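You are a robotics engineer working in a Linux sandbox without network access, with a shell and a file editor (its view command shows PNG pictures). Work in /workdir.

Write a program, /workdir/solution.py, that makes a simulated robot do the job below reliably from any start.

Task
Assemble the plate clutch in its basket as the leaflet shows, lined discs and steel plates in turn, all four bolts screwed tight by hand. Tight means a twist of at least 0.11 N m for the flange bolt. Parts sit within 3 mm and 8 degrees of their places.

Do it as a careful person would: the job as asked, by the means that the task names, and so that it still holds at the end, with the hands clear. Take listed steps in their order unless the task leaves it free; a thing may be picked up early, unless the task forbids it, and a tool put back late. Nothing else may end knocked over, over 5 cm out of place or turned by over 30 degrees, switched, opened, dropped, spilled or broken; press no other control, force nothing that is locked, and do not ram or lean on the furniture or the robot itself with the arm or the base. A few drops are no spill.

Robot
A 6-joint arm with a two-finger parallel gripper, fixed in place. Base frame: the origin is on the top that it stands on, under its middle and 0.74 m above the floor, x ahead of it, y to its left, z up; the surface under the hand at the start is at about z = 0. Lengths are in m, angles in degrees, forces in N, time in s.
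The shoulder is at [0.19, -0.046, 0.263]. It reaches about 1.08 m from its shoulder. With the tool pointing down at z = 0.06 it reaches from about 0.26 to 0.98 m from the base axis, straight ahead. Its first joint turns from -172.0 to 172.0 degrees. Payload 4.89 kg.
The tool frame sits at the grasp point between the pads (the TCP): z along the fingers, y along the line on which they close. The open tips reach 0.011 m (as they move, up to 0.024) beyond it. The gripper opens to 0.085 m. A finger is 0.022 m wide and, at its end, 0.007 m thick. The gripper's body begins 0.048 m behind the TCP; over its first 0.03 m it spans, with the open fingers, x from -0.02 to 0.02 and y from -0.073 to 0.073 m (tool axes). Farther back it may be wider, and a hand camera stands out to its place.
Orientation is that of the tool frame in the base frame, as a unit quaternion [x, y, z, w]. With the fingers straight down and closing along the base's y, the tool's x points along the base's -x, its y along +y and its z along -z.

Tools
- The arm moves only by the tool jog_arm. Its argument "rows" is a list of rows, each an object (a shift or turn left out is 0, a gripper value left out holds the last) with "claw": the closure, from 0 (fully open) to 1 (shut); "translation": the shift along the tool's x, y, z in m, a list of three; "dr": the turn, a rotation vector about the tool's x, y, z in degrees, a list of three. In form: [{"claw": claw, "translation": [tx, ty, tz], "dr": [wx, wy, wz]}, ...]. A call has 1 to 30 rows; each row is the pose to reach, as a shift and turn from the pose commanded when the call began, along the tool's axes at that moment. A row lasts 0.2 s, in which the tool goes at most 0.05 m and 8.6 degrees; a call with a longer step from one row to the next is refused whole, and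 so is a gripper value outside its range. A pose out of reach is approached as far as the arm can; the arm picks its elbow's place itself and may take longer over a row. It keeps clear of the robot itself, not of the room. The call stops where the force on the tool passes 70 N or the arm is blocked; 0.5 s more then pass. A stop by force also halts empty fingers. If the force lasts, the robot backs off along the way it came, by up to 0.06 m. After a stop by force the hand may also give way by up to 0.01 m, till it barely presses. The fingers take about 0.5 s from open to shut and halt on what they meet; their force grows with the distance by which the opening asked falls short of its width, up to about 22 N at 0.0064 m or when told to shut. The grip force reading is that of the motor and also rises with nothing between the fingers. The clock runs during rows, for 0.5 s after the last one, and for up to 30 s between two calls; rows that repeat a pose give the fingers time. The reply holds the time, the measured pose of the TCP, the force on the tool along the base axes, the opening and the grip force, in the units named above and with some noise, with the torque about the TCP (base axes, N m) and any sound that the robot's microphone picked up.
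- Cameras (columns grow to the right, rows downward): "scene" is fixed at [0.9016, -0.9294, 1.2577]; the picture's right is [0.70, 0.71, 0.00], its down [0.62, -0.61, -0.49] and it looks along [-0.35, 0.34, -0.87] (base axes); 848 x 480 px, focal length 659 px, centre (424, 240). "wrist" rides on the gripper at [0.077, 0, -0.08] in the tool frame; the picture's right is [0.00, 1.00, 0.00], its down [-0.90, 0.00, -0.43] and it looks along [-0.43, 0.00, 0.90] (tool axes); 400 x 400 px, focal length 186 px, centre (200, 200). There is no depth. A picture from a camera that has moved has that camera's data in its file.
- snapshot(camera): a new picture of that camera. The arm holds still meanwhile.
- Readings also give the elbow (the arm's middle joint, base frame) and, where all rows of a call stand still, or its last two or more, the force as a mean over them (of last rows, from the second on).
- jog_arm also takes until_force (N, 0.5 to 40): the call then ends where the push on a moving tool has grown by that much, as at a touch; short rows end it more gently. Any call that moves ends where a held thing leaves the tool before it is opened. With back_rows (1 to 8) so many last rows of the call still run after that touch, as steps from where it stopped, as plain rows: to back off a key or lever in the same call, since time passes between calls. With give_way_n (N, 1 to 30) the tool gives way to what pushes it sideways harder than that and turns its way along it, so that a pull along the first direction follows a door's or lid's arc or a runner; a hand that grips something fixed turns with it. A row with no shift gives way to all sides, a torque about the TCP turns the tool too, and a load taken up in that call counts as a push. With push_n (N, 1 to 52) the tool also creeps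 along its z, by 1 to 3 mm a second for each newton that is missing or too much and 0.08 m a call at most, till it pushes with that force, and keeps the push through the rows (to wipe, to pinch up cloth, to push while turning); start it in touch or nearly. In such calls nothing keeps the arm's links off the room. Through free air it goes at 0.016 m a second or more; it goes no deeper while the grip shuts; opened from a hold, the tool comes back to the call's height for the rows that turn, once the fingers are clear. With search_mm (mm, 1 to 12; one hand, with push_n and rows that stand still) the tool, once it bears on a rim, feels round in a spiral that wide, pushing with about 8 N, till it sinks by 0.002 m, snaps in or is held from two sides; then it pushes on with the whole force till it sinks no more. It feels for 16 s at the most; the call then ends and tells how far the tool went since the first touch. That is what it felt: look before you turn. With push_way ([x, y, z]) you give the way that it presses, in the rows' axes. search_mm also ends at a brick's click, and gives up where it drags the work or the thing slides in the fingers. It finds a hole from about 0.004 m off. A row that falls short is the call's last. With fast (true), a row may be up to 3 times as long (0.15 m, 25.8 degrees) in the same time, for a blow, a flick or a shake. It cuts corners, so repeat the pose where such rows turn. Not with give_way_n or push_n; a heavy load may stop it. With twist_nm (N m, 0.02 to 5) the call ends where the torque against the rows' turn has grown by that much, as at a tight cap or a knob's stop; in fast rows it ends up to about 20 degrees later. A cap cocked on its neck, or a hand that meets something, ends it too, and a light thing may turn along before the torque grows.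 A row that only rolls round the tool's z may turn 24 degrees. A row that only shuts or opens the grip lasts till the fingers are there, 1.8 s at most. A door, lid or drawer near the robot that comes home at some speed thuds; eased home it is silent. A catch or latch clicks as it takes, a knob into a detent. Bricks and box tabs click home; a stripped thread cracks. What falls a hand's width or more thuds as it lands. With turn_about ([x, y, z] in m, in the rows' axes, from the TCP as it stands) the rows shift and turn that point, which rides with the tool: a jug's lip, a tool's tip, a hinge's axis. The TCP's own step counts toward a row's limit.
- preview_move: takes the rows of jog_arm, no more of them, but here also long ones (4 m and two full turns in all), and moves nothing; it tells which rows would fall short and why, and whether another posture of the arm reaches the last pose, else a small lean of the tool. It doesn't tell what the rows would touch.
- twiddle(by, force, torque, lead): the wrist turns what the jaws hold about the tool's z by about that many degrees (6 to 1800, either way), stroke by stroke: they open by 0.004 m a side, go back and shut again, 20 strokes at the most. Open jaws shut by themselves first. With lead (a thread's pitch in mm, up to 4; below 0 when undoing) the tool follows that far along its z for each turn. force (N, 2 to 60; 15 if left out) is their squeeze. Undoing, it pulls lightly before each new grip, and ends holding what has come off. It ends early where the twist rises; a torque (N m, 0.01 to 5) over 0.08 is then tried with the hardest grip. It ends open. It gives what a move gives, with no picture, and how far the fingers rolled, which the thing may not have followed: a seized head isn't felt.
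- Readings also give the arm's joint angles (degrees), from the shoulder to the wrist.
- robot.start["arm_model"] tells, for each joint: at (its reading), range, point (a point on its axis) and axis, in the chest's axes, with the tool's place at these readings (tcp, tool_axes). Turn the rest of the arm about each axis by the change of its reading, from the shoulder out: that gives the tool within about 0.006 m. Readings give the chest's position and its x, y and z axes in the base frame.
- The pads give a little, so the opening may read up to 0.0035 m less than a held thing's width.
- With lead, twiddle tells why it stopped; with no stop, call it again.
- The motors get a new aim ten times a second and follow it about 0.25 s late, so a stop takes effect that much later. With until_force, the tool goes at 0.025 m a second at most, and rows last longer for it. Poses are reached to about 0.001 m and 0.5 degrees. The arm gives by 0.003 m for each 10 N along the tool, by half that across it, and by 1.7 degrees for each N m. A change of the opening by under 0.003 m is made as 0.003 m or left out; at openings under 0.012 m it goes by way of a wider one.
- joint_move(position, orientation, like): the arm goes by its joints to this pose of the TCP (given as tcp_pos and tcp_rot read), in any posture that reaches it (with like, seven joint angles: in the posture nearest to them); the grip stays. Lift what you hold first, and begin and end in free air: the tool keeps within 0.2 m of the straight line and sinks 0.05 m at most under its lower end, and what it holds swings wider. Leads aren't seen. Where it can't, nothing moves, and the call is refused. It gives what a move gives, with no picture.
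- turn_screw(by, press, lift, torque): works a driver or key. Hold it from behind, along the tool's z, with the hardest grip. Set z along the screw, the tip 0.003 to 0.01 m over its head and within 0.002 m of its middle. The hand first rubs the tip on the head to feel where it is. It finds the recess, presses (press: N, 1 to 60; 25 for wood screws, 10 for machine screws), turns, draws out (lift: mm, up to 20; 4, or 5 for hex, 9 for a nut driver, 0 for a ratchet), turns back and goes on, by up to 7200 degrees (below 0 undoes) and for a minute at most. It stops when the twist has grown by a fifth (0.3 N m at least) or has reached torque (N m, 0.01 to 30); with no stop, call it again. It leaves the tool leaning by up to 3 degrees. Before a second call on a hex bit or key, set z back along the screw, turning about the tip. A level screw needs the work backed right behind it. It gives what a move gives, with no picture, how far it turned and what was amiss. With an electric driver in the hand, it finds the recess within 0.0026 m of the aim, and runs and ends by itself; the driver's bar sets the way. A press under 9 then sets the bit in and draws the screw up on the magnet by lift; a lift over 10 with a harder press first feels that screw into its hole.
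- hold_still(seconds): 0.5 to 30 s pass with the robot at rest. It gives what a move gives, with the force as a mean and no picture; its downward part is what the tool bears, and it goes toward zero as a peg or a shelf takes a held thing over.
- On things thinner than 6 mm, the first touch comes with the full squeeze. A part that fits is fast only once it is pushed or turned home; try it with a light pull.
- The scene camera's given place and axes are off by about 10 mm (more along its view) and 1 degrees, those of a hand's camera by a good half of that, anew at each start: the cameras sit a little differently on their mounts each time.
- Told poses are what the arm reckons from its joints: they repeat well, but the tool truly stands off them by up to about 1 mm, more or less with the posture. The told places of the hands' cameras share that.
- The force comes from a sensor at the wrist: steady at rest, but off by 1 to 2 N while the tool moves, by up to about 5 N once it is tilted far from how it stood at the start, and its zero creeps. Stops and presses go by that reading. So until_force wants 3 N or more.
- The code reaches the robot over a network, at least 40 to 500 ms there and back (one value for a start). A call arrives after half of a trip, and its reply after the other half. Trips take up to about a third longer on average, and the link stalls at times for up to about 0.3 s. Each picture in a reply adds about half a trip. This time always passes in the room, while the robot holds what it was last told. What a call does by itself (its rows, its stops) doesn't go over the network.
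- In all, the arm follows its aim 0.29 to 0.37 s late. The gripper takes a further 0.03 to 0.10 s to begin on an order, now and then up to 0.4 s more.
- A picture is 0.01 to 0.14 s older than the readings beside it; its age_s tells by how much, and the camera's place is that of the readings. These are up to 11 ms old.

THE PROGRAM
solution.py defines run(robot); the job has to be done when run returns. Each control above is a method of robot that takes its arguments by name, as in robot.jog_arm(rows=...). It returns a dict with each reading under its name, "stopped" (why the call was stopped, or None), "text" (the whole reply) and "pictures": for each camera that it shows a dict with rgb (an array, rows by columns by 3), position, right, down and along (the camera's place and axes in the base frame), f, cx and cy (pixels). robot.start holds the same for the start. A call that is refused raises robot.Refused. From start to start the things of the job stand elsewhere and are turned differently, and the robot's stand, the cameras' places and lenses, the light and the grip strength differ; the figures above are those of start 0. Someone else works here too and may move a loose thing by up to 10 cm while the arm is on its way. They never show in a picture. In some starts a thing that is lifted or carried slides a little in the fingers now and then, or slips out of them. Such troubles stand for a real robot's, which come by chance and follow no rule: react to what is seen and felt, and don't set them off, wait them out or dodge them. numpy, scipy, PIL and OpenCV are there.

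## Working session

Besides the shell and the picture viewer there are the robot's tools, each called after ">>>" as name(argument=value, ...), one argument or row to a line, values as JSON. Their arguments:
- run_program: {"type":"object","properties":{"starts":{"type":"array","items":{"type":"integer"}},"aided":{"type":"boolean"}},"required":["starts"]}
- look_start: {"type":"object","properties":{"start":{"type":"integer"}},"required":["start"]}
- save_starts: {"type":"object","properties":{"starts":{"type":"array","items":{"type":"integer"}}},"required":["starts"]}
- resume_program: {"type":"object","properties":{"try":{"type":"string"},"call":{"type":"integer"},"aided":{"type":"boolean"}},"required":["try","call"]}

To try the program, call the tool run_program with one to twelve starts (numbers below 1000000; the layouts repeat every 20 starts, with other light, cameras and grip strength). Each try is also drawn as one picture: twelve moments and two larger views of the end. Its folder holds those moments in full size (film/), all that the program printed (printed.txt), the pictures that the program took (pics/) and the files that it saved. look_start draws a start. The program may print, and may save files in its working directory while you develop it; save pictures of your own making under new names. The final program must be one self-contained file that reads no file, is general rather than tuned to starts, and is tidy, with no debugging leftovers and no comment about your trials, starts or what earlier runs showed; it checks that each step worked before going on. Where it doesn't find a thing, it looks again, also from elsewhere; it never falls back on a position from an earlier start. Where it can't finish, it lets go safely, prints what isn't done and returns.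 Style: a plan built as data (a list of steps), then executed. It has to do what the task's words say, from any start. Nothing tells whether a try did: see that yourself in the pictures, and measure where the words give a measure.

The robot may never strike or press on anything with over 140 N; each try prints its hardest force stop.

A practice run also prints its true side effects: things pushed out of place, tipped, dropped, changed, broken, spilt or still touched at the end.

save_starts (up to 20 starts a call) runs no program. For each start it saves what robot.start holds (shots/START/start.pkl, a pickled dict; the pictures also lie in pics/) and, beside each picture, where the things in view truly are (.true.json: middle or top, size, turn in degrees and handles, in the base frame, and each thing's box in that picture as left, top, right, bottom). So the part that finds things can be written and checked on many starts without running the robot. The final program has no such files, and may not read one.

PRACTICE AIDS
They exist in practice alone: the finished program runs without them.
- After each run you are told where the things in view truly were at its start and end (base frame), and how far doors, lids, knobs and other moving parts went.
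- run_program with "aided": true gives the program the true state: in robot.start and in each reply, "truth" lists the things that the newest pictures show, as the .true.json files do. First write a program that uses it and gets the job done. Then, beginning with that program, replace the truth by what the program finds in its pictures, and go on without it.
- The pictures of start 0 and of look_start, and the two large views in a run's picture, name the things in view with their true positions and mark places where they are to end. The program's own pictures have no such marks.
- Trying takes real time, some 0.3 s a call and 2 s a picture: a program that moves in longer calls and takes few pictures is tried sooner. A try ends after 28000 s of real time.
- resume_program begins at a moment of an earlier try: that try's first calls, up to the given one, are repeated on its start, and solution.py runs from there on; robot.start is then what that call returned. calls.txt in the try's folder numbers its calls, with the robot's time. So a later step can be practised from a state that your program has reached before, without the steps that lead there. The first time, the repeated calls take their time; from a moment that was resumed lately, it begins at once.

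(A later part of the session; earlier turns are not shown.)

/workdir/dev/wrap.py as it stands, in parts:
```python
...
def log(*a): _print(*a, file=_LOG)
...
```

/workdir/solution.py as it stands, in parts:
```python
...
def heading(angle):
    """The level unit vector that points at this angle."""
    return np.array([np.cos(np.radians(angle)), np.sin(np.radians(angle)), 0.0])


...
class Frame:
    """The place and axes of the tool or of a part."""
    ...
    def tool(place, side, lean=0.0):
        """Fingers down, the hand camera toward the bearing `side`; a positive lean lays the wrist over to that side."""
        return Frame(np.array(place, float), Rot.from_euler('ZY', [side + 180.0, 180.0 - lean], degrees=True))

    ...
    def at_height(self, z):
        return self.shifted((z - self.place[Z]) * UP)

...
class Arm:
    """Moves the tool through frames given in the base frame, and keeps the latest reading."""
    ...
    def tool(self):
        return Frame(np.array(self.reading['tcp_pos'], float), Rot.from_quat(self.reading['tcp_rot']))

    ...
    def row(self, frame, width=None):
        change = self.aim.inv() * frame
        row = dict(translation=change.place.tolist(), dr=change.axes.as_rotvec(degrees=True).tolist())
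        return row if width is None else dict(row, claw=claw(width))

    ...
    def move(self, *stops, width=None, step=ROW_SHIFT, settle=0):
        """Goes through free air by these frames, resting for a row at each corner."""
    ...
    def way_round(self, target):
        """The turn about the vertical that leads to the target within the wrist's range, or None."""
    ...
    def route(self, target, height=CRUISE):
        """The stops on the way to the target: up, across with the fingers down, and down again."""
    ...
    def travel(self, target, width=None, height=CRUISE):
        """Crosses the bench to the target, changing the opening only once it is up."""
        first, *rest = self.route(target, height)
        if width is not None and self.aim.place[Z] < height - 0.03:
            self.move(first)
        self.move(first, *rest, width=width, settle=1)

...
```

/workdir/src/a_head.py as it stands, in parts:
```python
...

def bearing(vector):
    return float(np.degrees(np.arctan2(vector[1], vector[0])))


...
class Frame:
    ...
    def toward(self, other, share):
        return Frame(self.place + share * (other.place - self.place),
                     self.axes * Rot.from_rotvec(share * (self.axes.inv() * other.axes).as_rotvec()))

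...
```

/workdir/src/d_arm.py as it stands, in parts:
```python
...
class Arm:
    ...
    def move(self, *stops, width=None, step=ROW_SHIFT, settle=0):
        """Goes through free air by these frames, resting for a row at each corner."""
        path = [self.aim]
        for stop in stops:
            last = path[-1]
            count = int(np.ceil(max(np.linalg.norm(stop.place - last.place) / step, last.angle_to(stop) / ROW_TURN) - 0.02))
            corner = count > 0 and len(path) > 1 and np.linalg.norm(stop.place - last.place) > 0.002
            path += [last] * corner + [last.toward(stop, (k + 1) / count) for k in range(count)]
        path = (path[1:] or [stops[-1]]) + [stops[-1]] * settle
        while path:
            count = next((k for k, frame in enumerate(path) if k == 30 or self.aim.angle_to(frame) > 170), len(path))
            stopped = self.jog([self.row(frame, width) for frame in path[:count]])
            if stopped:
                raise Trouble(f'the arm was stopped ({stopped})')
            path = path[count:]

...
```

>>> run_program(
  starts=[100,101,102,103,106,108,110,112,114,116,117,119],
  aided=true,
)

```text
start 100: the program crashed; ended at 10 s after 6 calls; force stops 0; side effects: none; picture: runs/017_start100/film.png
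truly, at the start (base frame, m): centre washer middle [0.547, -0.33, 0.021], turned 90.0 degrees; splined centre middle [0.517, -0.435, 0.032], turned 90.0 degrees; lined disc middle [0.337, -0.576, 0.026], turned 90.0 degrees; toothed steel plate middle [0.337, -0.154, 0.025], turned 90.0 degrees; lined disc middle [0.337, -0.72, 0.026], turned 90.0 degrees; toothed steel plate middle [0.337, -0.01, 0.025], turned 90.0 degrees; lined disc middle [0.507, -0.576, 0.026], turned 90.0 degrees; toothed steel plate middle [0.507, -0.154, 0.025], turned 90.0 degrees; lined disc middle [0.507, -0.72, 0.026], turned 90.0 degrees; push piece middle [0.591, -0.274, 0.03], turned -41.0 degrees; spring cover middle [0.507, -0.01, 0.027], turned 90.0 degrees; blue spring middle [0.424, -0.475, 0.027], turned 90.0 degrees; blue spring middle [0.376, -0.475, 0.027], turned 90.0 degrees; blue spring middle [0.328, -0.475, 0.027], turned 90.0 degrees; blue spring middle [0.262, -0.474, 0.027], turned -6.0 degrees; flange bolt middle [0.466, -0.286, 0.022], turned -96.0 degrees
truly, at the end (base frame, m): centre washer middle [0.547, -0.33, 0.021], turned 90.0 degrees; splined centre middle [0.517, -0.435, 0.032], turned 90.0 degrees; lined disc middle [0.337, -0.576, 0.026], turned 90.0 degrees; toothed steel plate middle [0.337, -0.154, 0.025], turned 90.0 degrees; lined disc middle [0.337, -0.72, 0.026], turned 90.0 degrees; toothed steel plate middle [0.337, -0.01, 0.025], turned 90.0 degrees; lined disc middle [0.507, -0.576, 0.026], turned 90.0 degrees; toothed steel plate middle [0.507, -0.154, 0.025], turned 90.0 degrees; lined disc middle [0.507, -0.72, 0.026], turned 90.0 degrees; push piece middle [0.591, -0.274, 0.03], turned -41.0 degrees; spring cover middle [0.507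, -0.01, 0.027], turned 90.0 degrees; blue spring middle [0.424, -0.475, 0.027], turned 90.0 degrees; blue spring middle [0.376, -0.475, 0.027], turned 90.0 degrees; blue spring middle [0.328, -0.475, 0.027], turned 90.0 degrees; blue spring middle [0.262, -0.474, 0.027], turned -6.0 degrees; flange bolt middle [0.466, -0.286, 0.022], turned -96.0 degrees
Traceback (most recent call last):
  File "solution.py", line 676, in run
    basket = eyes.find_basket(); log('CAL', eyes.mount, eyes.white, basket)
  File "solution.py", line 636, in find_basket
    arm.move(*arm.route(frame, 0.115), settle=1)
    ~~~~~~~~^^^^^^^^^^^^^^^^^^^^^^^^^^^^^^^^^^^^
  File "solution.py", line 529, in move
    path += [last] * corner + [last.toward(stop, (k + 1) / count) for k in range(count)]
            ~~~~~~~^~~~~~~~
TypeError: can't multiply sequence by non-int of type 'numpy.bool'

start 101: the program crashed; ended at 11 s after 6 calls; force stops 0; side effects: none; picture: runs/017_start101/film.png
truly, at the start (base frame, m): centre washer middle [0.497, -0.38, 0.021], turned 90.0 degrees; splined centre middle [0.467, -0.485, 0.032], turned 90.0 degrees; lined disc middle [0.287, -0.626, 0.026], turned 90.0 degrees; toothed steel plate middle [0.287, -0.204, 0.025], turned 90.0 degrees; lined disc middle [0.287, -0.77, 0.026], turned 90.0 degrees; toothed steel plate middle [0.287, -0.06, 0.025], turned 90.0 degrees; lined disc middle [0.457, -0.626, 0.026], turned 90.0 degrees; toothed steel plate middle [0.457, -0.204, 0.025], turned 90.0 degrees; lined disc middle [0.457, -0.77, 0.026], turned 90.0 degrees; push piece middle [0.445, -0.341, 0.03], turned 142.0 degrees; spring cover middle [0.457, -0.06, 0.027], turned 90.0 degrees; blue spring middle [0.374, -0.525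, 0.027], turned 90.0 degrees; blue spring middle [0.316, -0.534, 0.027], turned -163.0 degrees; blue spring middle [0.278, -0.525, 0.027], turned 90.0 degrees; blue spring middle [0.238, -0.537, 0.027], turned 143.0 degrees; flange bolt middle [0.399, -0.343, 0.022], turned -62.0 degrees
truly, at the end (base frame, m): centre washer middle [0.497, -0.38, 0.021], turned 90.0 degrees; splined centre middle [0.467, -0.485, 0.032], turned 90.0 degrees; lined disc middle [0.287, -0.626, 0.026], turned 90.0 degrees; toothed steel plate middle [0.287, -0.204, 0.025], turned 90.0 degrees; lined disc middle [0.287, -0.77, 0.026], turned 90.0 degrees; toothed steel plate middle [0.287, -0.06, 0.025], turned 90.0 degrees; lined disc middle [0.457, -0.626, 0.026], turned 90.0 degrees; toothed steel plate middle [0.457, -0.204, 0.025], turned 90.0 degrees; lined disc middle [0.457, -0.77, 0.026], turned 90.0 degrees; push piece middle [0.445, -0.341, 0.03], turned 142.0 degrees; spring cover middle [0.457, -0.06, 0.027], turned 90.0 degrees; blue spring middle [0.374, -0.525, 0.027], turned 90.0 degrees; blue spring middle [0.316, -0.534, 0.027], turned -163.0 degrees; blue spring middle [0.278, -0.525, 0.027], turned 90.0 degrees; blue spring middle [0.238, -0.537, 0.027], turned 143.0 degrees; flange bolt middle [0.399, -0.343, 0.022], turned -62.0 degrees
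Traceback (most recent call last):
  File "solution.py", line 676, in run
    basket = eyes.find_basket(); log('CAL', eyes.mount, eyes.white, basket)
  File "solution.py", line 636, in find_basket
    arm.move(*arm.route(frame, 0.115), settle=1)
    ~~~~~~~~^^^^^^^^^^^^^^^^^^^^^^^^^^^^^^^^^^^^
  File "solution.py", line 529, in move
    path += [last] * corner + [last.toward(stop, (k + 1) / count) for k in range(count)]
            ~~~~~~~^~~~~~~~
TypeError: can't multiply sequence by non-int of type 'numpy.bool'

start 102: the program crashed; ended at 10 s after 6 calls; force stops 0; side effects: none; picture: runs/017_start102/film.png
truly, at the start (base frame, m): centre washer middle [0.497, -0.38, 0.021], turned 90.0 degrees; splined centre middle [0.467, -0.485, 0.032], turned 90.0 degrees; lined disc middle [0.287, -0.626, 0.026], turned 90.0 degrees; toothed steel plate middle [0.287, -0.204, 0.025], turned 90.0 degrees; lined disc middle [0.287, -0.77, 0.026], turned 90.0 degrees; toothed steel plate middle [0.287, -0.06, 0.025], turned 90.0 degrees; lined disc middle [0.457, -0.626, 0.026], turned 90.0 degrees; toothed steel plate middle [0.457, -0.204, 0.025], turned 90.0 degrees; lined disc middle [0.457, -0.77, 0.026], turned 90.0 degrees; push piece middle [0.448, -0.365, 0.03], turned 19.0 degrees; spring cover middle [0.457, -0.06, 0.027], turned 90.0 degrees; blue spring middle [0.374, -0.525, 0.027], turned 90.0 degrees; blue spring middle [0.326, -0.525, 0.027], turned 90.0 degrees; blue spring middle [0.278, -0.525, 0.027], turned 90.0 degrees; blue spring middle [0.23, -0.525, 0.027], turned 90.0 degrees; flange bolt middle [0.439, -0.307, 0.022], turned -168.0 degrees
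truly, at the end (base frame, m): centre washer middle [0.497, -0.38, 0.021], turned 90.0 degrees; splined centre middle [0.467, -0.485, 0.032], turned 90.0 degrees; lined disc middle [0.287, -0.626, 0.026], turned 90.0 degrees; toothed steel plate middle [0.287, -0.204, 0.025], turned 90.0 degrees; lined disc middle [0.287, -0.77, 0.026], turned 90.0 degrees; toothed steel plate middle [0.287, -0.06, 0.025], turned 90.0 degrees; lined disc middle [0.457, -0.626, 0.026], turned 90.0 degrees; toothed steel plate middle [0.457, -0.204, 0.025], turned 90.0 degrees; lined disc middle [0.457, -0.77, 0.026], turned 90.0 degrees; push piece middle [0.448, -0.365, 0.03], turned 19.0 degrees; spring cover middle [0.457, -0.06, 0.027], turned 90.0 degrees; blue spring middle [0.374, -0.525, 0.027], turned 90.0 degrees; blue spring middle [0.326, -0.525, 0.027], turned 90.0 degrees; blue spring middle [0.278, -0.525, 0.027], turned 90.0 degrees; blue spring middle [0.23, -0.525, 0.027], turned 90.0 degrees; flange bolt middle [0.439, -0.307, 0.022], turned -168.0 degrees
Traceback (most recent call last):
  File "solution.py", line 676, in run
    basket = eyes.find_basket(); log('CAL', eyes.mount, eyes.white, basket)
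  File "solution.py", line 636, in find_basket
    arm.move(*arm.route(frame, 0.115), settle=1)
    ~~~~~~~~^^^^^^^^^^^^^^^^^^^^^^^^^^^^^^^^^^^^
  File "solution.py", line 529, in move
    path += [last] * corner + [last.toward(stop, (k + 1) / count) for k in range(count)]
            ~~~~~~~^~~~~~~~
TypeError: can't multiply sequence by non-int of type 'numpy.bool'

start 103: the program crashed; ended at 10 s after 6 calls; force stops 0; side effects: none; picture: runs/017_start103/film.png
truly, at the start (base frame, m): centre washer middle [0.497, -0.38, 0.021], turned 90.0 degrees; splined centre middle [0.467, -0.485, 0.032], turned 90.0 degrees; lined disc middle [0.287, -0.626, 0.026], turned 90.0 degrees; toothed steel plate middle [0.287, -0.204, 0.025], turned 90.0 degrees; lined disc middle [0.287, -0.77, 0.026], turned 90.0 degrees; toothed steel plate middle [0.287, -0.06, 0.025], turned 90.0 degrees; lined disc middle [0.457, -0.626, 0.026], turned 90.0 degrees; toothed steel plate middle [0.457, -0.204, 0.025], turned 90.0 degrees; lined disc middle [0.457, -0.77, 0.026], turned 90.0 degrees; push piece middle [0.45, -0.323, 0.03], turned -86.0 degrees; spring cover middle [0.457, -0.06, 0.027], turned 90.0 degrees; blue spring middle [0.374, -0.525, 0.027], turned 90.0 degrees; blue spring middle [0.414, -0.346, 0.027], turned 90.0 degrees; blue spring middle [0.278, -0.525, 0.027], turned 90.0 degrees; blue spring middle [0.341, -0.533, 0.027], turned -45.0 degrees; flange bolt middle [0.403, -0.381, 0.022], turned 26.0 degrees
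truly, at the end (base frame, m): centre washer middle [0.497, -0.38, 0.021], turned 90.0 degrees; splined centre middle [0.467, -0.485, 0.032], turned 90.0 degrees; lined disc middle [0.287, -0.626, 0.026], turned 90.0 degrees; toothed steel plate middle [0.287, -0.204, 0.025], turned 90.0 degrees; lined disc middle [0.287, -0.77, 0.026], turned 90.0 degrees; toothed steel plate middle [0.287, -0.06, 0.025], turned 90.0 degrees; lined disc middle [0.457, -0.626, 0.026], turned 90.0 degrees; toothed steel plate middle [0.457, -0.204, 0.025], turned 90.0 degrees; lined disc middle [0.457, -0.77, 0.026], turned 90.0 degrees; push piece middle [0.45, -0.323, 0.03], turned -86.0 degrees; spring cover middle [0.457, -0.06, 0.027], turned 90.0 degrees; blue spring middle [0.374, -0.525, 0.027], turned 90.0 degrees; blue spring middle [0.414, -0.346, 0.027], turned 90.0 degrees; blue spring middle [0.278, -0.525, 0.027], turned 90.0 degrees; blue spring middle [0.341, -0.533, 0.027], turned -45.0 degrees; flange bolt middle [0.403, -0.381, 0.022], turned 26.0 degrees
Traceback (most recent call last):
  File "solution.py", line 676, in run
    basket = eyes.find_basket(); log('CAL', eyes.mount, eyes.white, basket)
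  File "solution.py", line 636, in find_basket
    arm.move(*arm.route(frame, 0.115), settle=1)
    ~~~~~~~~^^^^^^^^^^^^^^^^^^^^^^^^^^^^^^^^^^^^
  File "solution.py", line 529, in move
    path += [last] * corner + [last.toward(stop, (k + 1) / count) for k in range(count)]
            ~~~~~~~^~~~~~~~
TypeError: can't multiply sequence by non-int of type 'numpy.bool'

start 106: the program crashed; ended at 10 s after 6 calls; force stops 0; side effects: none; picture: runs/017_start106/film.png
truly, at the start (base frame, m): centre washer middle [0.497, -0.38, 0.021], turned 90.0 degrees; splined centre middle [0.467, -0.485, 0.032], turned 90.0 degrees; lined disc middle [0.287, -0.626, 0.026], turned 90.0 degrees; toothed steel plate middle [0.287, -0.204, 0.025], turned 90.0 degrees; lined disc middle [0.287, -0.77, 0.026], turned 90.0 degrees; toothed steel plate middle [0.287, -0.06, 0.025], turned 90.0 degrees; lined disc middle [0.457, -0.626, 0.026], turned 90.0 degrees; toothed steel plate middle [0.457, -0.204, 0.025], turned 90.0 degrees; lined disc middle [0.457, -0.77, 0.026], turned 90.0 degrees; push piece middle [0.44, -0.332, 0.03], turned 60.0 degrees; spring cover middle [0.521, 0.005, 0.027], turned 91.0 degrees; blue spring middle [0.374, -0.525, 0.027], turned 90.0 degrees; blue spring middle [0.322, -0.538, 0.027], turned -71.0 degrees; blue spring middle [0.278, -0.525, 0.027], turned 90.0 degrees; blue spring middle [0.23, -0.525, 0.027], turned 90.0 degrees; flange bolt middle [0.439, -0.395, 0.022], turned -118.0 degrees
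truly, at the end (base frame, m): centre washer middle [0.497, -0.38, 0.021], turned 90.0 degrees; splined centre middle [0.467, -0.485, 0.032], turned 90.0 degrees; lined disc middle [0.287, -0.626, 0.026], turned 90.0 degrees; toothed steel plate middle [0.287, -0.204, 0.025], turned 90.0 degrees; lined disc middle [0.287, -0.77, 0.026], turned 90.0 degrees; toothed steel plate middle [0.287, -0.06, 0.025], turned 90.0 degrees; lined disc middle [0.457, -0.626, 0.026], turned 90.0 degrees; toothed steel plate middle [0.457, -0.204, 0.025], turned 90.0 degrees; lined disc middle [0.457, -0.77, 0.026], turned 90.0 degrees; push piece middle [0.44, -0.332, 0.03], turned 60.0 degrees; spring cover middle [0.521, 0.005, 0.027], turned 91.0 degrees; blue spring middle [0.374, -0.525, 0.027], turned 90.0 degrees; blue spring middle [0.322, -0.538, 0.027], turned -71.0 degrees; blue spring middle [0.278, -0.525, 0.027], turned 90.0 degrees; blue spring middle [0.23, -0.525, 0.027], turned 90.0 degrees; flange bolt middle [0.439, -0.395, 0.022], turned -118.0 degrees
Traceback (most recent call last):
  File "solution.py", line 676, in run
    basket = eyes.find_basket(); log('CAL', eyes.mount, eyes.white, basket)
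  File "solution.py", line 636, in find_basket
    arm.move(*arm.route(frame, 0.115), settle=1)
    ~~~~~~~~^^^^^^^^^^^^^^^^^^^^^^^^^^^^^^^^^^^^
  File "solution.py", line 529, in move
    path += [last] * corner + [last.toward(stop, (k + 1) / count) for k in range(count)]
            ~~~~~~~^~~~~~~~
TypeError: can't multiply sequence by non-int of type 'numpy.bool'

start 108: the program crashed; ended at 11 s after 8 calls; force stops 0; side effects: none; picture: runs/017_start108/film.png
truly, at the start (base frame, m): centre washer middle [0.547, -0.38, 0.021], turned 90.0 degrees; splined centre middle [0.547, -0.478, 0.032], turned 180.0 degrees; lined disc middle [0.337, -0.626, 0.026], turned 90.0 degrees; toothed steel plate middle [0.337, -0.204, 0.025], turned 90.0 degrees; lined disc middle [0.337, -0.77, 0.026], turned 90.0 degrees; toothed steel plate middle [0.337, -0.06, 0.025], turned 90.0 degrees; lined disc middle [0.507, -0.626, 0.026], turned 90.0 degrees; toothed steel plate middle [0.507, -0.204, 0.025], turned 90.0 degrees; lined disc middle [0.507, -0.77, 0.026], turned 90.0 degrees; push piece middle [0.585, -0.331, 0.03], turned 62.0 degrees; spring cover middle [0.507, -0.06, 0.027], turned 90.0 degrees; blue spring middle [0.424, -0.525, 0.027], turned 90.0 degrees; blue spring middle [0.476, -0.35, 0.027], turned -51.0 degrees; blue spring middle [0.328, -0.525, 0.027], turned 90.0 degrees; blue spring middle [0.28, -0.525, 0.027], turned 90.0 degrees; flange bolt middle [0.458, -0.392, 0.022], turned 74.0 degrees
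truly, at the end (base frame, m): centre washer middle [0.547, -0.38, 0.021], turned 90.0 degrees; splined centre middle [0.547, -0.478, 0.032], turned 180.0 degrees; lined disc middle [0.337, -0.626, 0.026], turned 90.0 degrees; toothed steel plate middle [0.337, -0.204, 0.025], turned 90.0 degrees; lined disc middle [0.337, -0.77, 0.026], turned 90.0 degrees; toothed steel plate middle [0.337, -0.06, 0.025], turned 90.0 degrees; lined disc middle [0.507, -0.626, 0.026], turned 90.0 degrees; toothed steel plate middle [0.507, -0.204, 0.025], turned 90.0 degrees; lined disc middle [0.507, -0.77, 0.026], turned 90.0 degrees; push piece middle [0.585, -0.331, 0.03], turned 62.0 degrees; spring cover middle [0.507, -0.06, 0.027], turned 90.0 degrees; blue spring middle [0.424, -0.525, 0.027], turned 90.0 degrees; blue spring middle [0.476, -0.35, 0.027], turned -51.0 degrees; blue spring middle [0.328, -0.525, 0.027], turned 90.0 degrees; blue spring middle [0.28, -0.525, 0.027], turned 90.0 degrees; flange bolt middle [0.458, -0.392, 0.022], turned 74.0 degrees
Traceback (most recent call last):
  File "solution.py", line 676, in run
    basket = eyes.find_basket(); log('CAL', eyes.mount, eyes.white, basket)
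  File "solution.py", line 636, in find_basket
    arm.move(*arm.route(frame, 0.115), settle=1)
    ~~~~~~~~^^^^^^^^^^^^^^^^^^^^^^^^^^^^^^^^^^^^
  File "solution.py", line 529, in move
    path += [last] * corner + [last.toward(stop, (k + 1) / count) for k in range(count)]
            ~~~~~~~^~~~~~~~
TypeError: can't multiply sequence by non-int of type 'numpy.bool'

start 110: the program crashed; ended at 17 s after 12 calls; force stops 0; side effects: none; picture: runs/017_start110/film.png
truly, at the start (base frame, m): centre washer middle [0.497, -0.38, 0.021], turned 90.0 degrees; splined centre middle [0.467, -0.485, 0.032], turned 90.0 degrees; lined disc middle [0.287, -0.626, 0.026], turned 90.0 degrees; toothed steel plate middle [0.287, -0.204, 0.025], turned 90.0 degrees; lined disc middle [0.287, -0.77, 0.026], turned 90.0 degrees; toothed steel plate middle [0.287, -0.06, 0.025], turned 90.0 degrees; lined disc middle [0.457, -0.626, 0.026], turned 90.0 degrees; toothed steel plate middle [0.457, -0.204, 0.025], turned 90.0 degrees; lined disc middle [0.457, -0.77, 0.026], turned 90.0 degrees; push piece middle [0.443, -0.332, 0.03], turned -21.0 degrees; spring cover middle [0.457, -0.06, 0.027], turned 90.0 degrees; blue spring middle [0.427, -0.391, 0.027], turned 122.0 degrees; blue spring middle [0.566, -0.397, 0.008], turned -89.0 degrees; blue spring middle [0.297, -0.535, 0.027], turned -133.0 degrees; blue spring middle [0.355, -0.518, 0.027], turned 142.0 degrees; flange bolt middle [0.394, -0.305, 0.026], turned 90.0 degrees
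truly, at the end (base frame, m): centre washer middle [0.497, -0.38, 0.021], turned 90.0 degrees; splined centre middle [0.467, -0.485, 0.032], turned 90.0 degrees; lined disc middle [0.287, -0.626, 0.026], turned 90.0 degrees; toothed steel plate middle [0.287, -0.204, 0.025], turned 90.0 degrees; lined disc middle [0.287, -0.77, 0.026], turned 90.0 degrees; toothed steel plate middle [0.287, -0.06, 0.025], turned 90.0 degrees; lined disc middle [0.457, -0.626, 0.026], turned 90.0 degrees; toothed steel plate middle [0.457, -0.204, 0.025], turned 90.0 degrees; lined disc middle [0.457, -0.77, 0.026], turned 90.0 degrees; push piece middle [0.443, -0.332, 0.03], turned -21.0 degrees; spring cover middle [0.457, -0.06, 0.027], turned 90.0 degrees; blue spring middle [0.427, -0.391, 0.027], turned 122.0 degrees; blue spring middle [0.566, -0.397, 0.008], turned -89.0 degrees; blue spring middle [0.297, -0.535, 0.027], turned -133.0 degrees; blue spring middle [0.355, -0.518, 0.027], turned 142.0 degrees; flange bolt middle [0.394, -0.305, 0.026], turned 90.0 degrees
Traceback (most recent call last):
  File "solution.py", line 679, in run
    for y in ys: views.append(eyes.look_down(placed([x, y, 0], basket), 0.19, basket[YAW]))
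                              ~~~~~~~~~~~~~~^^^^^^^^^^^^^^^^^^^^^^^^^^^^^^^^^^^^^^^^^^^^^^
  File "solution.py", line 615, in look_down
    return self.look(Frame.tool(point[:3] - CAMERA_OFFSET * heading(side), side).at_height(height), width)
           ~~~~~~~~~^^^^^^^^^^^^^^^^^^^^^^^^^^^^^^^^^^^^^^^^^^^^^^^^^^^^^^^^^^^^^^^^^^^^^^^^^^^^^^^^^^^^^^
  File "solution.py", line 610, in look
    self.arm.travel(frame, width, min(CRUISE, max(frame.place[Z], 0.14)))
    ~~~~~~~~~~~~~~~^^^^^^^^^^^^^^^^^^^^^^^^^^^^^^^^^^^^^^^^^^^^^^^^^^^^^^
  File "solution.py", line 568, in travel
    self.move(first, *rest, width=width, settle=1)
    ~~~~~~~~~^^^^^^^^^^^^^^^^^^^^^^^^^^^^^^^^^^^^^
  File "solution.py", line 529, in move
    path += [last] * corner + [last.toward(stop, (k + 1) / count) for k in range(count)]
            ~~~~~~~^~~~~~~~
TypeError: can't multiply sequence by non-int of type 'numpy.bool'

start 112: the program crashed; ended at 9 s after 6 calls; force stops 0; side effects: none; picture: runs/017_start112/film.png
truly, at the start (base frame, m): centre washer middle [0.497, -0.38, 0.021], turned 90.0 degrees; splined centre middle [0.467, -0.485, 0.032], turned 90.0 degrees; lined disc middle [0.287, -0.626, 0.026], turned 90.0 degrees; toothed steel plate middle [0.287, -0.204, 0.025], turned 90.0 degrees; lined disc middle [0.287, -0.77, 0.026], turned 90.0 degrees; toothed steel plate middle [0.287, -0.06, 0.025], turned 90.0 degrees; lined disc middle [0.457, -0.626, 0.026], turned 90.0 degrees; toothed steel plate middle [0.457, -0.204, 0.025], turned 90.0 degrees; lined disc middle [0.457, -0.77, 0.026], turned 90.0 degrees; push piece middle [0.491, -0.338, 0.03], turned -14.0 degrees; spring cover middle [0.457, -0.06, 0.027], turned 90.0 degrees; blue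 spring middle [0.43, -0.349, 0.027], turned 92.0 degrees; blue spring middle [0.373, -0.526, 0.027], turned -123.0 degrees; blue spring middle [0.278, -0.525, 0.027], turned 90.0 degrees; blue spring middle [0.23, -0.525, 0.027], turned 90.0 degrees; flange bolt middle [0.41, -0.398, 0.022], turned 124.0 degrees
truly, at the end (base frame, m): centre washer middle [0.497, -0.38, 0.021], turned 90.0 degrees; splined centre middle [0.467, -0.485, 0.032], turned 90.0 degrees; lined disc middle [0.287, -0.626, 0.026], turned 90.0 degrees; toothed steel plate middle [0.287, -0.204, 0.025], turned 90.0 degrees; lined disc middle [0.287, -0.77, 0.026], turned 90.0 degrees; toothed steel plate middle [0.287, -0.06, 0.025], turned 90.0 degrees; lined disc middle [0.457, -0.626, 0.026], turned 90.0 degrees; toothed steel plate middle [0.457, -0.204, 0.025], turned 90.0 degrees; lined disc middle [0.457, -0.77, 0.026], turned 90.0 degrees; push piece middle [0.491, -0.338, 0.03], turned -14.0 degrees; spring cover middle [0.457, -0.06, 0.027], turned 90.0 degrees; blue spring middle [0.43, -0.349, 0.027], turned 92.0 degrees; blue spring middle [0.373, -0.526, 0.027], turned -123.0 degrees; blue spring middle [0.278, -0.525, 0.027], turned 90.0 degrees; blue spring middle [0.23, -0.525, 0.027], turned 90.0 degrees; flange bolt middle [0.41, -0.398, 0.022], turned 124.0 degrees
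Traceback (most recent call last):
  File "solution.py", line 676, in run
    basket = eyes.find_basket(); log('CAL', eyes.mount, eyes.white, basket)
  File "solution.py", line 636, in find_basket
    arm.move(*arm.route(frame, 0.115), settle=1)
    ~~~~~~~~^^^^^^^^^^^^^^^^^^^^^^^^^^^^^^^^^^^^
  File "solution.py", line 529, in move
    path += [last] * corner + [last.toward(stop, (k + 1) / count) for k in range(count)]
            ~~~~~~~^~~~~~~~
TypeError: can't multiply sequence by non-int of type 'numpy.bool'

start 114: the program crashed; ended at 13 s after 8 calls; force stops 0; side effects: none; picture: runs/017_start114/film.png
truly, at the start (base frame, m): centre washer middle [0.447, -0.38, 0.021], turned 90.0 degrees; splined centre middle [0.417, -0.485, 0.032], turned 90.0 degrees; lined disc middle [0.237, -0.626, 0.026], turned 90.0 degrees; toothed steel plate middle [0.237, -0.204, 0.025], turned 90.0 degrees; lined disc middle [0.237, -0.77, 0.026], turned 90.0 degrees; toothed steel plate middle [0.237, -0.06, 0.025], turned 90.0 degrees; lined disc middle [0.407, -0.626, 0.026], turned 90.0 degrees; toothed steel plate middle [0.407, -0.204, 0.025], turned 90.0 degrees; lined disc middle [0.407, -0.77, 0.026], turned 90.0 degrees; push piece middle [0.447, -0.31, 0.032], turned 90.0 degrees; spring cover middle [0.407, -0.06, 0.027], turned 90.0 degrees; blue spring middle [0.324, -0.525, 0.027], turned 90.0 degrees; blue spring middle [0.397, -0.33, 0.027], turned -45.0 degrees; blue spring middle [0.255, -0.522, 0.027], turned 105.0 degrees; blue spring middle [0.375, -0.394, 0.027], turned -110.0 degrees; flange bolt middle [0.344, -0.305, 0.026], turned 90.0 degrees
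truly, at the end (base frame, m): centre washer middle [0.447, -0.38, 0.021], turned 90.0 degrees; splined centre middle [0.417, -0.485, 0.032], turned 90.0 degrees; lined disc middle [0.237, -0.626, 0.026], turned 90.0 degrees; toothed steel plate middle [0.237, -0.204, 0.025], turned 90.0 degrees; lined disc middle [0.237, -0.77, 0.026], turned 90.0 degrees; toothed steel plate middle [0.237, -0.06, 0.025], turned 90.0 degrees; lined disc middle [0.407, -0.626, 0.026], turned 90.0 degrees; toothed steel plate middle [0.407, -0.204, 0.025], turned 90.0 degrees; lined disc middle [0.407, -0.77, 0.026], turned 90.0 degrees; push piece middle [0.447, -0.31, 0.032], turned 90.0 degrees; spring cover middle [0.407, -0.06, 0.027], turned 90.0 degrees; blue spring middle [0.324, -0.525, 0.027], turned 90.0 degrees; blue spring middle [0.397, -0.33, 0.027], turned -45.0 degrees; blue spring middle [0.255, -0.522, 0.027], turned 105.0 degrees; blue spring middle [0.375, -0.394, 0.027], turned -110.0 degrees; flange bolt middle [0.344, -0.305, 0.026], turned 90.0 degrees
Traceback (most recent call last):
  File "solution.py", line 676, in run
    basket = eyes.find_basket(); log('CAL', eyes.mount, eyes.white, basket)
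  File "solution.py", line 636, in find_basket
    arm.move(*arm.route(frame, 0.115), settle=1)
    ~~~~~~~~^^^^^^^^^^^^^^^^^^^^^^^^^^^^^^^^^^^^
  File "solution.py", line 529, in move
    path += [last] * corner + [last.toward(stop, (k + 1) / count) for k in range(count)]
            ~~~~~~~^~~~~~~~
TypeError: can't multiply sequence by non-int of type 'numpy.bool'

start 116: the program crashed; ended at 8 s after 6 calls; force stops 0; side effects: none; picture: runs/017_start116/film.png
truly, at the start (base frame, m): centre washer middle [0.547, -0.33, 0.021], turned 90.0 degrees; splined centre middle [0.517, -0.435, 0.032], turned 90.0 degrees; lined disc middle [0.337, -0.576, 0.026], turned 90.0 degrees; toothed steel plate middle [0.337, -0.154, 0.025], turned 90.0 degrees; lined disc middle [0.337, -0.72, 0.026], turned 90.0 degrees; toothed steel plate middle [0.337, -0.01, 0.025], turned 90.0 degrees; lined disc middle [0.507, -0.576, 0.026], turned 90.0 degrees; toothed steel plate middle [0.507, -0.154, 0.025], turned 90.0 degrees; lined disc middle [0.507, -0.72, 0.026], turned 90.0 degrees; push piece middle [0.535, -0.286, 0.03], turned -165.0 degrees; spring cover middle [0.507, -0.01, 0.027], turned 90.0 degrees; blue spring middle [0.395, -0.481, 0.027], turned -102.0 degrees; blue spring middle [0.485, -0.343, 0.027], turned 171.0 degrees; blue spring middle [0.447, -0.346, 0.027], turned 165.0 degrees; blue spring middle [0.28, -0.475, 0.027], turned 90.0 degrees; flange bolt middle [0.495, -0.306, 0.022], turned -44.0 degrees
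truly, at the end (base frame, m): centre washer middle [0.547, -0.33, 0.021], turned 90.0 degrees; splined centre middle [0.517, -0.435, 0.032], turned 90.0 degrees; lined disc middle [0.337, -0.576, 0.026], turned 90.0 degrees; toothed steel plate middle [0.337, -0.154, 0.025], turned 90.0 degrees; lined disc middle [0.337, -0.72, 0.026], turned 90.0 degrees; toothed steel plate middle [0.337, -0.01, 0.025], turned 90.0 degrees; lined disc middle [0.507, -0.576, 0.026], turned 90.0 degrees; toothed steel plate middle [0.507, -0.154, 0.025], turned 90.0 degrees; lined disc middle [0.507, -0.72, 0.026], turned 90.0 degrees; push piece middle [0.535, -0.286, 0.03], turned -165.0 degrees; spring cover middle [0.507, -0.01, 0.027], turned 90.0 degrees; blue spring middle [0.395, -0.481, 0.027], turned -102.0 degrees; blue spring middle [0.485, -0.343, 0.027], turned 171.0 degrees; blue spring middle [0.447, -0.346, 0.027], turned 165.0 degrees; blue spring middle [0.28, -0.475, 0.027], turned 90.0 degrees; flange bolt middle [0.495, -0.306, 0.022], turned -44.0 degrees
Traceback (most recent call last):
  File "solution.py", line 676, in run
    basket = eyes.find_basket(); log('CAL', eyes.mount, eyes.white, basket)
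  File "solution.py", line 636, in find_basket
    arm.move(*arm.route(frame, 0.115), settle=1)
    ~~~~~~~~^^^^^^^^^^^^^^^^^^^^^^^^^^^^^^^^^^^^
  File "solution.py", line 529, in move
    path += [last] * corner + [last.toward(stop, (k + 1) / count) for k in range(count)]
            ~~~~~~~^~~~~~~~
TypeError: can't multiply sequence by non-int of type 'numpy.bool'

start 117: the program crashed; ended at 10 s after 6 calls; force stops 0; side effects: none; picture: runs/017_start117/film.png
truly, at the start (base frame, m): centre washer middle [0.447, -0.38, 0.021], turned 90.0 degrees; splined centre middle [0.437, -0.475, 0.032], turned -3.0 degrees; lined disc middle [0.237, -0.626, 0.026], turned 90.0 degrees; toothed steel plate middle [0.237, -0.204, 0.025], turned 90.0 degrees; lined disc middle [0.237, -0.77, 0.026], turned 90.0 degrees; toothed steel plate middle [0.237, -0.06, 0.025], turned 90.0 degrees; lined disc middle [0.407, -0.626, 0.026], turned 90.0 degrees; toothed steel plate middle [0.407, -0.204, 0.025], turned 90.0 degrees; lined disc middle [0.407, -0.77, 0.026], turned 90.0 degrees; push piece middle [0.38, -0.355, 0.03], turned -70.0 degrees; spring cover middle [0.407, -0.06, 0.027], turned 90.0 degrees; blue spring middle [0.324, -0.525, 0.027], turned 90.0 degrees; blue spring middle [0.276, -0.525, 0.027], turned 90.0 degrees; blue spring middle [0.161, -0.532, 0.027], turned -24.0 degrees; blue spring middle [0.344, -0.426, 0.027], turned -80.0 degrees; flange bolt middle [0.344, -0.305, 0.026], turned 90.0 degrees
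truly, at the end (base frame, m): centre washer middle [0.447, -0.38, 0.021], turned 90.0 degrees; splined centre middle [0.437, -0.475, 0.032], turned -3.0 degrees; lined disc middle [0.237, -0.626, 0.026], turned 90.0 degrees; toothed steel plate middle [0.237, -0.204, 0.025], turned 90.0 degrees; lined disc middle [0.237, -0.77, 0.026], turned 90.0 degrees; toothed steel plate middle [0.237, -0.06, 0.025], turned 90.0 degrees; lined disc middle [0.407, -0.626, 0.026], turned 90.0 degrees; toothed steel plate middle [0.407, -0.204, 0.025], turned 90.0 degrees; lined disc middle [0.407, -0.77, 0.026], turned 90.0 degrees; push piece middle [0.38, -0.355, 0.03], turned -70.0 degrees; spring cover middle [0.407, -0.06, 0.027], turned 90.0 degrees; blue spring middle [0.324, -0.525, 0.027], turned 90.0 degrees; blue spring middle [0.276, -0.525, 0.027], turned 90.0 degrees; blue spring middle [0.161, -0.532, 0.027], turned -24.0 degrees; blue spring middle [0.344, -0.426, 0.027], turned -80.0 degrees; flange bolt middle [0.344, -0.305, 0.026], turned 90.0 degrees
Traceback (most recent call last):
  File "solution.py", line 676, in run
    basket = eyes.find_basket(); log('CAL', eyes.mount, eyes.white, basket)
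  File "solution.py", line 636, in find_basket
    arm.move(*arm.route(frame, 0.115), settle=1)
    ~~~~~~~~^^^^^^^^^^^^^^^^^^^^^^^^^^^^^^^^^^^^
  File "solution.py", line 529, in move
    path += [last] * corner + [last.toward(stop, (k + 1) / count) for k in range(count)]
            ~~~~~~~^~~~~~~~
TypeError: can't multiply sequence by non-int of type 'numpy.bool'

start 119: the program crashed; ended at 9 s after 6 calls; force stops 0; side effects: none; picture: runs/017_start119/film.png
truly, at the start (base frame, m): centre washer middle [0.447, -0.38, 0.021], turned 90.0 degrees; splined centre middle [0.417, -0.485, 0.032], turned 90.0 degrees; lined disc middle [0.237, -0.626, 0.026], turned 90.0 degrees; toothed steel plate middle [0.237, -0.204, 0.025], turned 90.0 degrees; lined disc middle [0.237, -0.77, 0.026], turned 90.0 degrees; toothed steel plate middle [0.237, -0.06, 0.025], turned 90.0 degrees; lined disc middle [0.407, -0.626, 0.026], turned 90.0 degrees; toothed steel plate middle [0.407, -0.204, 0.025], turned 90.0 degrees; lined disc middle [0.407, -0.77, 0.026], turned 90.0 degrees; push piece middle [0.398, -0.307, 0.03], turned -110.0 degrees; spring cover middle [0.407, -0.06, 0.027], turned 90.0 degrees; blue spring middle [0.324, -0.525, 0.027], turned 90.0 degrees; blue spring middle [0.377, -0.343, 0.027], turned 147.0 degrees; blue spring middle [0.287, -0.519, 0.027], turned 32.0 degrees; blue spring middle [0.18, -0.525, 0.027], turned 90.0 degrees; flange bolt middle [0.373, -0.396, 0.022], turned 100.0 degrees
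truly, at the end (base frame, m): centre washer middle [0.447, -0.38, 0.021], turned 90.0 degrees; splined centre middle [0.417, -0.485, 0.032], turned 90.0 degrees; lined disc middle [0.237, -0.626, 0.026], turned 90.0 degrees; toothed steel plate middle [0.237, -0.204, 0.025], turned 90.0 degrees; lined disc middle [0.237, -0.77, 0.026], turned 90.0 degrees; toothed steel plate middle [0.237, -0.06, 0.025], turned 90.0 degrees; lined disc middle [0.407, -0.626, 0.026], turned 90.0 degrees; toothed steel plate middle [0.407, -0.204, 0.025], turned 90.0 degrees; lined disc middle [0.407, -0.77, 0.026], turned 90.0 degrees; push piece middle [0.398, -0.307, 0.03], turned -110.0 degrees; spring cover middle [0.407, -0.06, 0.027], turned 90.0 degrees; blue spring middle [0.324, -0.525, 0.027], turned 90.0 degrees; blue spring middle [0.377, -0.343, 0.027], turned 147.0 degrees; blue spring middle [0.287, -0.519, 0.027], turned 32.0 degrees; blue spring middle [0.18, -0.525, 0.027], turned 90.0 degrees; flange bolt middle [0.373, -0.396, 0.022], turned 100.0 degrees
Traceback (most recent call last):
  File "solution.py", line 676, in run
    basket = eyes.find_basket(); log('CAL', eyes.mount, eyes.white, basket)
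  File "solution.py", line 636, in find_basket
    arm.move(*arm.route(frame, 0.115), settle=1)
    ~~~~~~~~^^^^^^^^^^^^^^^^^^^^^^^^^^^^^^^^^^^^
  File "solution.py", line 529, in move
    path += [last] * corner + [last.toward(stop, (k + 1) / count) for k in range(count)]
            ~~~~~~~^~~~~~~~
TypeError: can't multiply sequence by non-int of type 'numpy.bool'
```

```bash
cd /workdir; ls runs; grep -h CAL runs/*_start1??/log.txt
```

```text
002_start0
003_start0
004_start0
005_start0
006_start0
007_start0
008_start10
008_start14
008_start16
008_start6
010_start0
011_start0
012_start0
013_start0
014_start0
015_start0
016_start0
017_start100
017_start101
017_start102
017_start103
017_start106
017_start108
017_start110
017_start112
017_start114
017_start116
017_start117
017_start119
CAL [ 0.002   0.0073  0.0014  0.0114 -0.0015  0.0097] [1.034  0.9915 0.9746] [ 0.2967 -0.4152  0.     -0.1977  0.      0.    ]
```

```bash
cd /workdir; rm -rf runs/017_*; python3 - <<'E'
s=open('src/d_arm.py').read()
s=s.replace('''            corner = count > 0 and len(path) > 1 and np.linalg.norm(stop.place - last.place) > 0.002
            path += [last] * corner + [last.toward(stop, (k + 1) / count) for k in range(count)]
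''','''            if len(path) > 1 and abs(np.dot(*(unit(b.place - a.place) for a, b in (path[-2:], (last, stop))))) < 0.7:
                path.append(last)
            path += [last.toward(stop, (k + 1) / count) for k in range(count)]
''').replace('''            if len(path) > 1 and abs(np.dot(*(unit(b.place - a.place) for a, b in (path[-2:], (last, stop))))) < 0.7:
''','''            if count and len(path) > 1 and unit(last.place - path[-2].place) @ unit(stop.place - last.place) < 0.7:
''')
open('src/d_arm.py','w').write(s)
s=open('src/a_head.py').read()
s=s.replace('''def bearing(vector):''','''def unit(vector):
    return vector / (np.linalg.norm(vector) + 1e-12)


def bearing(vector):''')
open('src/a_head.py','w').write(s)
E
cat src/[a-d]_*.py dev/wrap.py dev/exp.py > solution.py; python3 -c "import solution"
```

```text
(no output)
```

>>> run_program(
  starts=[117],
  aided=true,
)

```text
start 117: the program crashed; ended at 33 s after 19 calls; force stops 0; side effects: none; picture: runs/018_start117/film.png
truly, at the start (base frame, m): centre washer middle [0.447, -0.38, 0.021], turned 90.0 degrees; splined centre middle [0.437, -0.475, 0.032], turned -3.0 degrees; lined disc middle [0.237, -0.626, 0.026], turned 90.0 degrees; toothed steel plate middle [0.237, -0.204, 0.025], turned 90.0 degrees; lined disc middle [0.237, -0.77, 0.026], turned 90.0 degrees; toothed steel plate middle [0.237, -0.06, 0.025], turned 90.0 degrees; lined disc middle [0.407, -0.626, 0.026], turned 90.0 degrees; toothed steel plate middle [0.407, -0.204, 0.025], turned 90.0 degrees; lined disc middle [0.407, -0.77, 0.026], turned 90.0 degrees; push piece middle [0.38, -0.355, 0.03], turned -70.0 degrees; spring cover middle [0.407, -0.06, 0.027], turned 90.0 degrees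; blue spring middle [0.324, -0.525, 0.027], turned 90.0 degrees; blue spring middle [0.276, -0.525, 0.027], turned 90.0 degrees; blue spring middle [0.161, -0.532, 0.027], turned -24.0 degrees; blue spring middle [0.344, -0.426, 0.027], turned -80.0 degrees; flange bolt middle [0.344, -0.305, 0.026], turned 90.0 degrees
truly, at the end (base frame, m): centre washer middle [0.447, -0.38, 0.021], turned 90.0 degrees; splined centre middle [0.437, -0.475, 0.032], turned -3.0 degrees; lined disc middle [0.237, -0.626, 0.026], turned 90.0 degrees; toothed steel plate middle [0.237, -0.204, 0.025], turned 90.0 degrees; lined disc middle [0.237, -0.77, 0.026], turned 90.0 degrees; toothed steel plate middle [0.237, -0.06, 0.025], turned 90.0 degrees; lined disc middle [0.407, -0.626, 0.026], turned 90.0 degrees; toothed steel plate middle [0.407, -0.204, 0.025], turned 90.0 degrees; lined disc middle [0.407, -0.77, 0.026], turned 90.0 degrees; push piece middle [0.38, -0.355, 0.03], turned -70.0 degrees; spring cover middle [0.407, -0.06, 0.027], turned 90.0 degrees; blue spring middle [0.324, -0.525, 0.027], turned 90.0 degrees; blue spring middle [0.276, -0.525, 0.027], turned 90.0 degrees; blue spring middle [0.161, -0.532, 0.027], turned -24.0 degrees; blue spring middle [0.344, -0.426, 0.027], turned -80.0 degrees; flange bolt middle [0.344, -0.305, 0.026], turned 90.0 degrees
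Traceback (most recent call last):
  File "solution.py", line 684, in run
    for y in ys: views.append(eyes.look_down(placed([x, y, 0], basket), 0.19, basket[YAW]))
                              ~~~~~~~~~~~~~~^^^^^^^^^^^^^^^^^^^^^^^^^^^^^^^^^^^^^^^^^^^^^^
  File "solution.py", line 620, in look_down
    return self.look(Frame.tool(point[:3] - CAMERA_OFFSET * heading(side), side).at_height(height), width)
           ~~~~~~~~~^^^^^^^^^^^^^^^^^^^^^^^^^^^^^^^^^^^^^^^^^^^^^^^^^^^^^^^^^^^^^^^^^^^^^^^^^^^^^^^^^^^^^^
  File "solution.py", line 615, in look
    self.arm.travel(frame, width, min(CRUISE, max(frame.place[Z], 0.14)))
    ~~~~~~~~~~~~~~~^^^^^^^^^^^^^^^^^^^^^^^^^^^^^^^^^^^^^^^^^^^^^^^^^^^^^^
  File "solution.py", line 573, in travel
    self.move(first, *rest, width=width, settle=1)
    ~~~~~~~~~^^^^^^^^^^^^^^^^^^^^^^^^^^^^^^^^^^^^^
  File "solution.py", line 538, in move
    stopped = self.jog([self.row(frame, width) for frame in path[:count]])
  File "solution.py", line 519, in jog
    raise Trouble('the arm fell short of a pose')
<run_path>.Trouble: the arm fell short of a pose
```

```bash
cd /workdir; grep -v SNAP runs/*_start117/log.txt | cut -c1-100
```

```text
1 t1 2 [ 123.6 -459.3  359.8] s180 j-99 F [0.1, -0.1, -0.4] Tz 0.0 w85.2 g 0.0
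2 t5 4 [ 262.4 -424.1  330.4] s180 j-81 F [-0.1, -0.1, -0.3] Tz 0.01 w85.2 g 0.0
3 t6 4 [ 262.2 -423.7  209.8] s180 j-81 F [0.1, -0.1, 0.4] Tz 0.01 w85.2 g 0.0
5 t10 4 [ 247.8 -411.8  115.2] s180 j-83 F [-0.1, -0.2, 0.3] Tz 0.0 w85.2 g 0.0
7 t14 13 [ 247.9 -411.8  115.1] s90 j7 F [0.1, 0.1, -0.1] Tz 0.02 w85.2 g 0.1
9 t18 13 [ 247.9 -411.8  114.8] s-0 j97 F [0.1, 0.0, 0.2] Tz 0.01 w85.2 g 0.0
11 t19 3 [ 207.6 -411.5  139.9] s0 j92 F [0.3, -0.1, -0.1] Tz -0.01 w85.2 g 0.1
CAL [-0.0036 -0.0033  0.0044  0.001  -0.0034  0.0074] [1.0192 0.9771 1.0037] [ 0.2466 -0.4151  0.   
13 t25 10 [ 198.6 -715.   189.9] s0 j90 F [0.1, 0.0, -0.3] Tz 0.0 w85.2 g 0.1
15 t28 6 [ 199.1 -514.9  189.9] s0 j90 F [0.3, -0.2, -0.1] Tz -0.01 w85.2 g 0.1
17 t30 6 [ 200.3 -315.5  189.9] s-0 j91 F [-0.1, -0.2, -0.1] Tz 0.01 w85.2 g 0.1
19 t33 6 [ 200.7 -156.6  189.5] s-0 j93 F [0.1, -0.4, -0.3] Tz 0.01 w85.2 g 0.1 out of reach, approa
```

```bash
cd /workdir; cp dev/exp.py dev/exp_data.py; cat > dev/exp.py <<'E'
import re
def run(robot):
    arm = Arm(robot)
    arm.move(arm.aim.at_height(0.36)); arm.travel(Frame.tool([0.42, -0.3, 0.3], 0), height=0.3)
    for b in (-10, -35, -70):
      for side, lean in ((0, 0), (90, 0), (b, 10), (b, 20), (b, 30), (b + 180, -20), (b + 45, 25), (b - 45, 25)):
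        out = []
        for z in (0.03, 0.06, 0.09, 0.12, 0.15, 0.19, 0.25):
            f = lambda r: Frame.tool(np.array([0.06, 0, z]) + r * heading(b), side, lean)
            if arm.way_round(f(0.42)) is None: out.append('-'); continue
            rows = [arm.row(g) for g in arm.route(f(0.42)) + [f(0.14)]]
            t = robot.preview_move(rows=rows)['text']; m = re.findall(r'row (\d+): ([^;]*); short by ([\d.]+)', t)
            out.append('ok' if not m else '%d%s%s' % (140 + 1000 * float(m[-1][2]), '' if 'body' in m[-1][1] else '*', '' if int(m[0][0]) == len(rows) else '!'))
        log(b, side, lean, *out)
E
cat src/[a-d]_*.py dev/wrap.py dev/exp.py > solution.py; python3 -c "import solution"
```

```text
(no output)
```

>>> run_program(
  starts=[117],
  aided=true,
)

```text
start 117: the program ran to its end; ended at 54 s after 171 calls; force stops 0; side effects: none; picture: runs/019_start117/film.png
truly, at the start (base frame, m): centre washer middle [0.447, -0.38, 0.021], turned 90.0 degrees; splined centre middle [0.437, -0.475, 0.032], turned -3.0 degrees; lined disc middle [0.237, -0.626, 0.026], turned 90.0 degrees; toothed steel plate middle [0.237, -0.204, 0.025], turned 90.0 degrees; lined disc middle [0.237, -0.77, 0.026], turned 90.0 degrees; toothed steel plate middle [0.237, -0.06, 0.025], turned 90.0 degrees; lined disc middle [0.407, -0.626, 0.026], turned 90.0 degrees; toothed steel plate middle [0.407, -0.204, 0.025], turned 90.0 degrees; lined disc middle [0.407, -0.77, 0.026], turned 90.0 degrees; push piece middle [0.38, -0.355, 0.03], turned -70.0 degrees; spring cover middle [0.407, -0.06, 0.027], turned 90.0 degrees; blue spring middle [0.324, -0.525, 0.027], turned 90.0 degrees; blue spring middle [0.276, -0.525, 0.027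], turned 90.0 degrees; blue spring middle [0.161, -0.532, 0.027], turned -24.0 degrees; blue spring middle [0.344, -0.426, 0.027], turned -80.0 degrees; flange bolt middle [0.344, -0.305, 0.026], turned 90.0 degrees
truly, at the end (base frame, m): centre washer middle [0.447, -0.38, 0.021], turned 90.0 degrees; splined centre middle [0.437, -0.475, 0.032], turned -3.0 degrees; lined disc middle [0.237, -0.626, 0.026], turned 90.0 degrees; toothed steel plate middle [0.237, -0.204, 0.025], turned 90.0 degrees; lined disc middle [0.237, -0.77, 0.026], turned 90.0 degrees; toothed steel plate middle [0.237, -0.06, 0.025], turned 90.0 degrees; lined disc middle [0.407, -0.626, 0.026], turned 90.0 degrees; toothed steel plate middle [0.407, -0.204, 0.025], turned 90.0 degrees; lined disc middle [0.407, -0.77, 0.026], turned 90.0 degrees; push piece middle [0.38, -0.355, 0.03], turned -70.0 degrees; spring cover middle [0.407, -0.06, 0.027], turned 90.0 degrees; blue spring middle [0.324, -0.525, 0.027], turned 90.0 degrees; blue spring middle [0.276, -0.525, 0.027], turned 90.0 degrees; blue spring middle [0.161, -0.532, 0.027], turned -24.0 degrees; blue spring middle [0.344, -0.426, 0.027], turned -80.0 degrees; flange bolt middle [0.344, -0.305, 0.026], turned 90.0 degrees
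```

```bash
cd /workdir; cat runs/019_start117/log.txt
```

```text
-10 0 0 283 277 268 255 228 200 198
-10 90 0 283 276 268 255 228 203 178
-10 -10 10 236 233 223 203 174 171 171
-10 -10 20 195 191 178 156 ok 153 155
-10 -10 30 153 149 ok ok ok ok ok
-10 170 -20 195 191 178 156 149 152 155
-10 35 25 197 195 187 169 144 ok ok
-10 -55 25 182*! 182*! 182*! 182*! 182*! 181*! 178*!
-35 0 0 283 277 268 255 228 210 209
-35 90 0 283 277 268 255 228 222 190
-35 -35 10 236 233 223 203 174 171 171
-35 -35 20 195 191 178 156 ok 153 155
-35 -35 30 156 156 162 ok ok ok ok
-35 145 -20 195 191 178 156 149 152 155
-35 10 25 197 195 187 169 144 ok ok
-35 -80 25 163*! 163*! 163*! 163*! 163*! 160*! 153*!
-70 0 0 306 306 289 255 228 209 207
-70 90 0 283 277 268 255 228 220 178
-70 -70 10 241 233 229 203 174 171 171
-70 -70 20 229 225 230 156 ok 153 155
-70 -70 30 220 223 230 ok ok ok ok
-70 110 -20 229 225 230 156 149 153 155
-70 -25 25 232 238 254 169 144 ok ok
-70 -115 25 149*! 149*! 149*! 149*! 149*! 149*! 148*!
```

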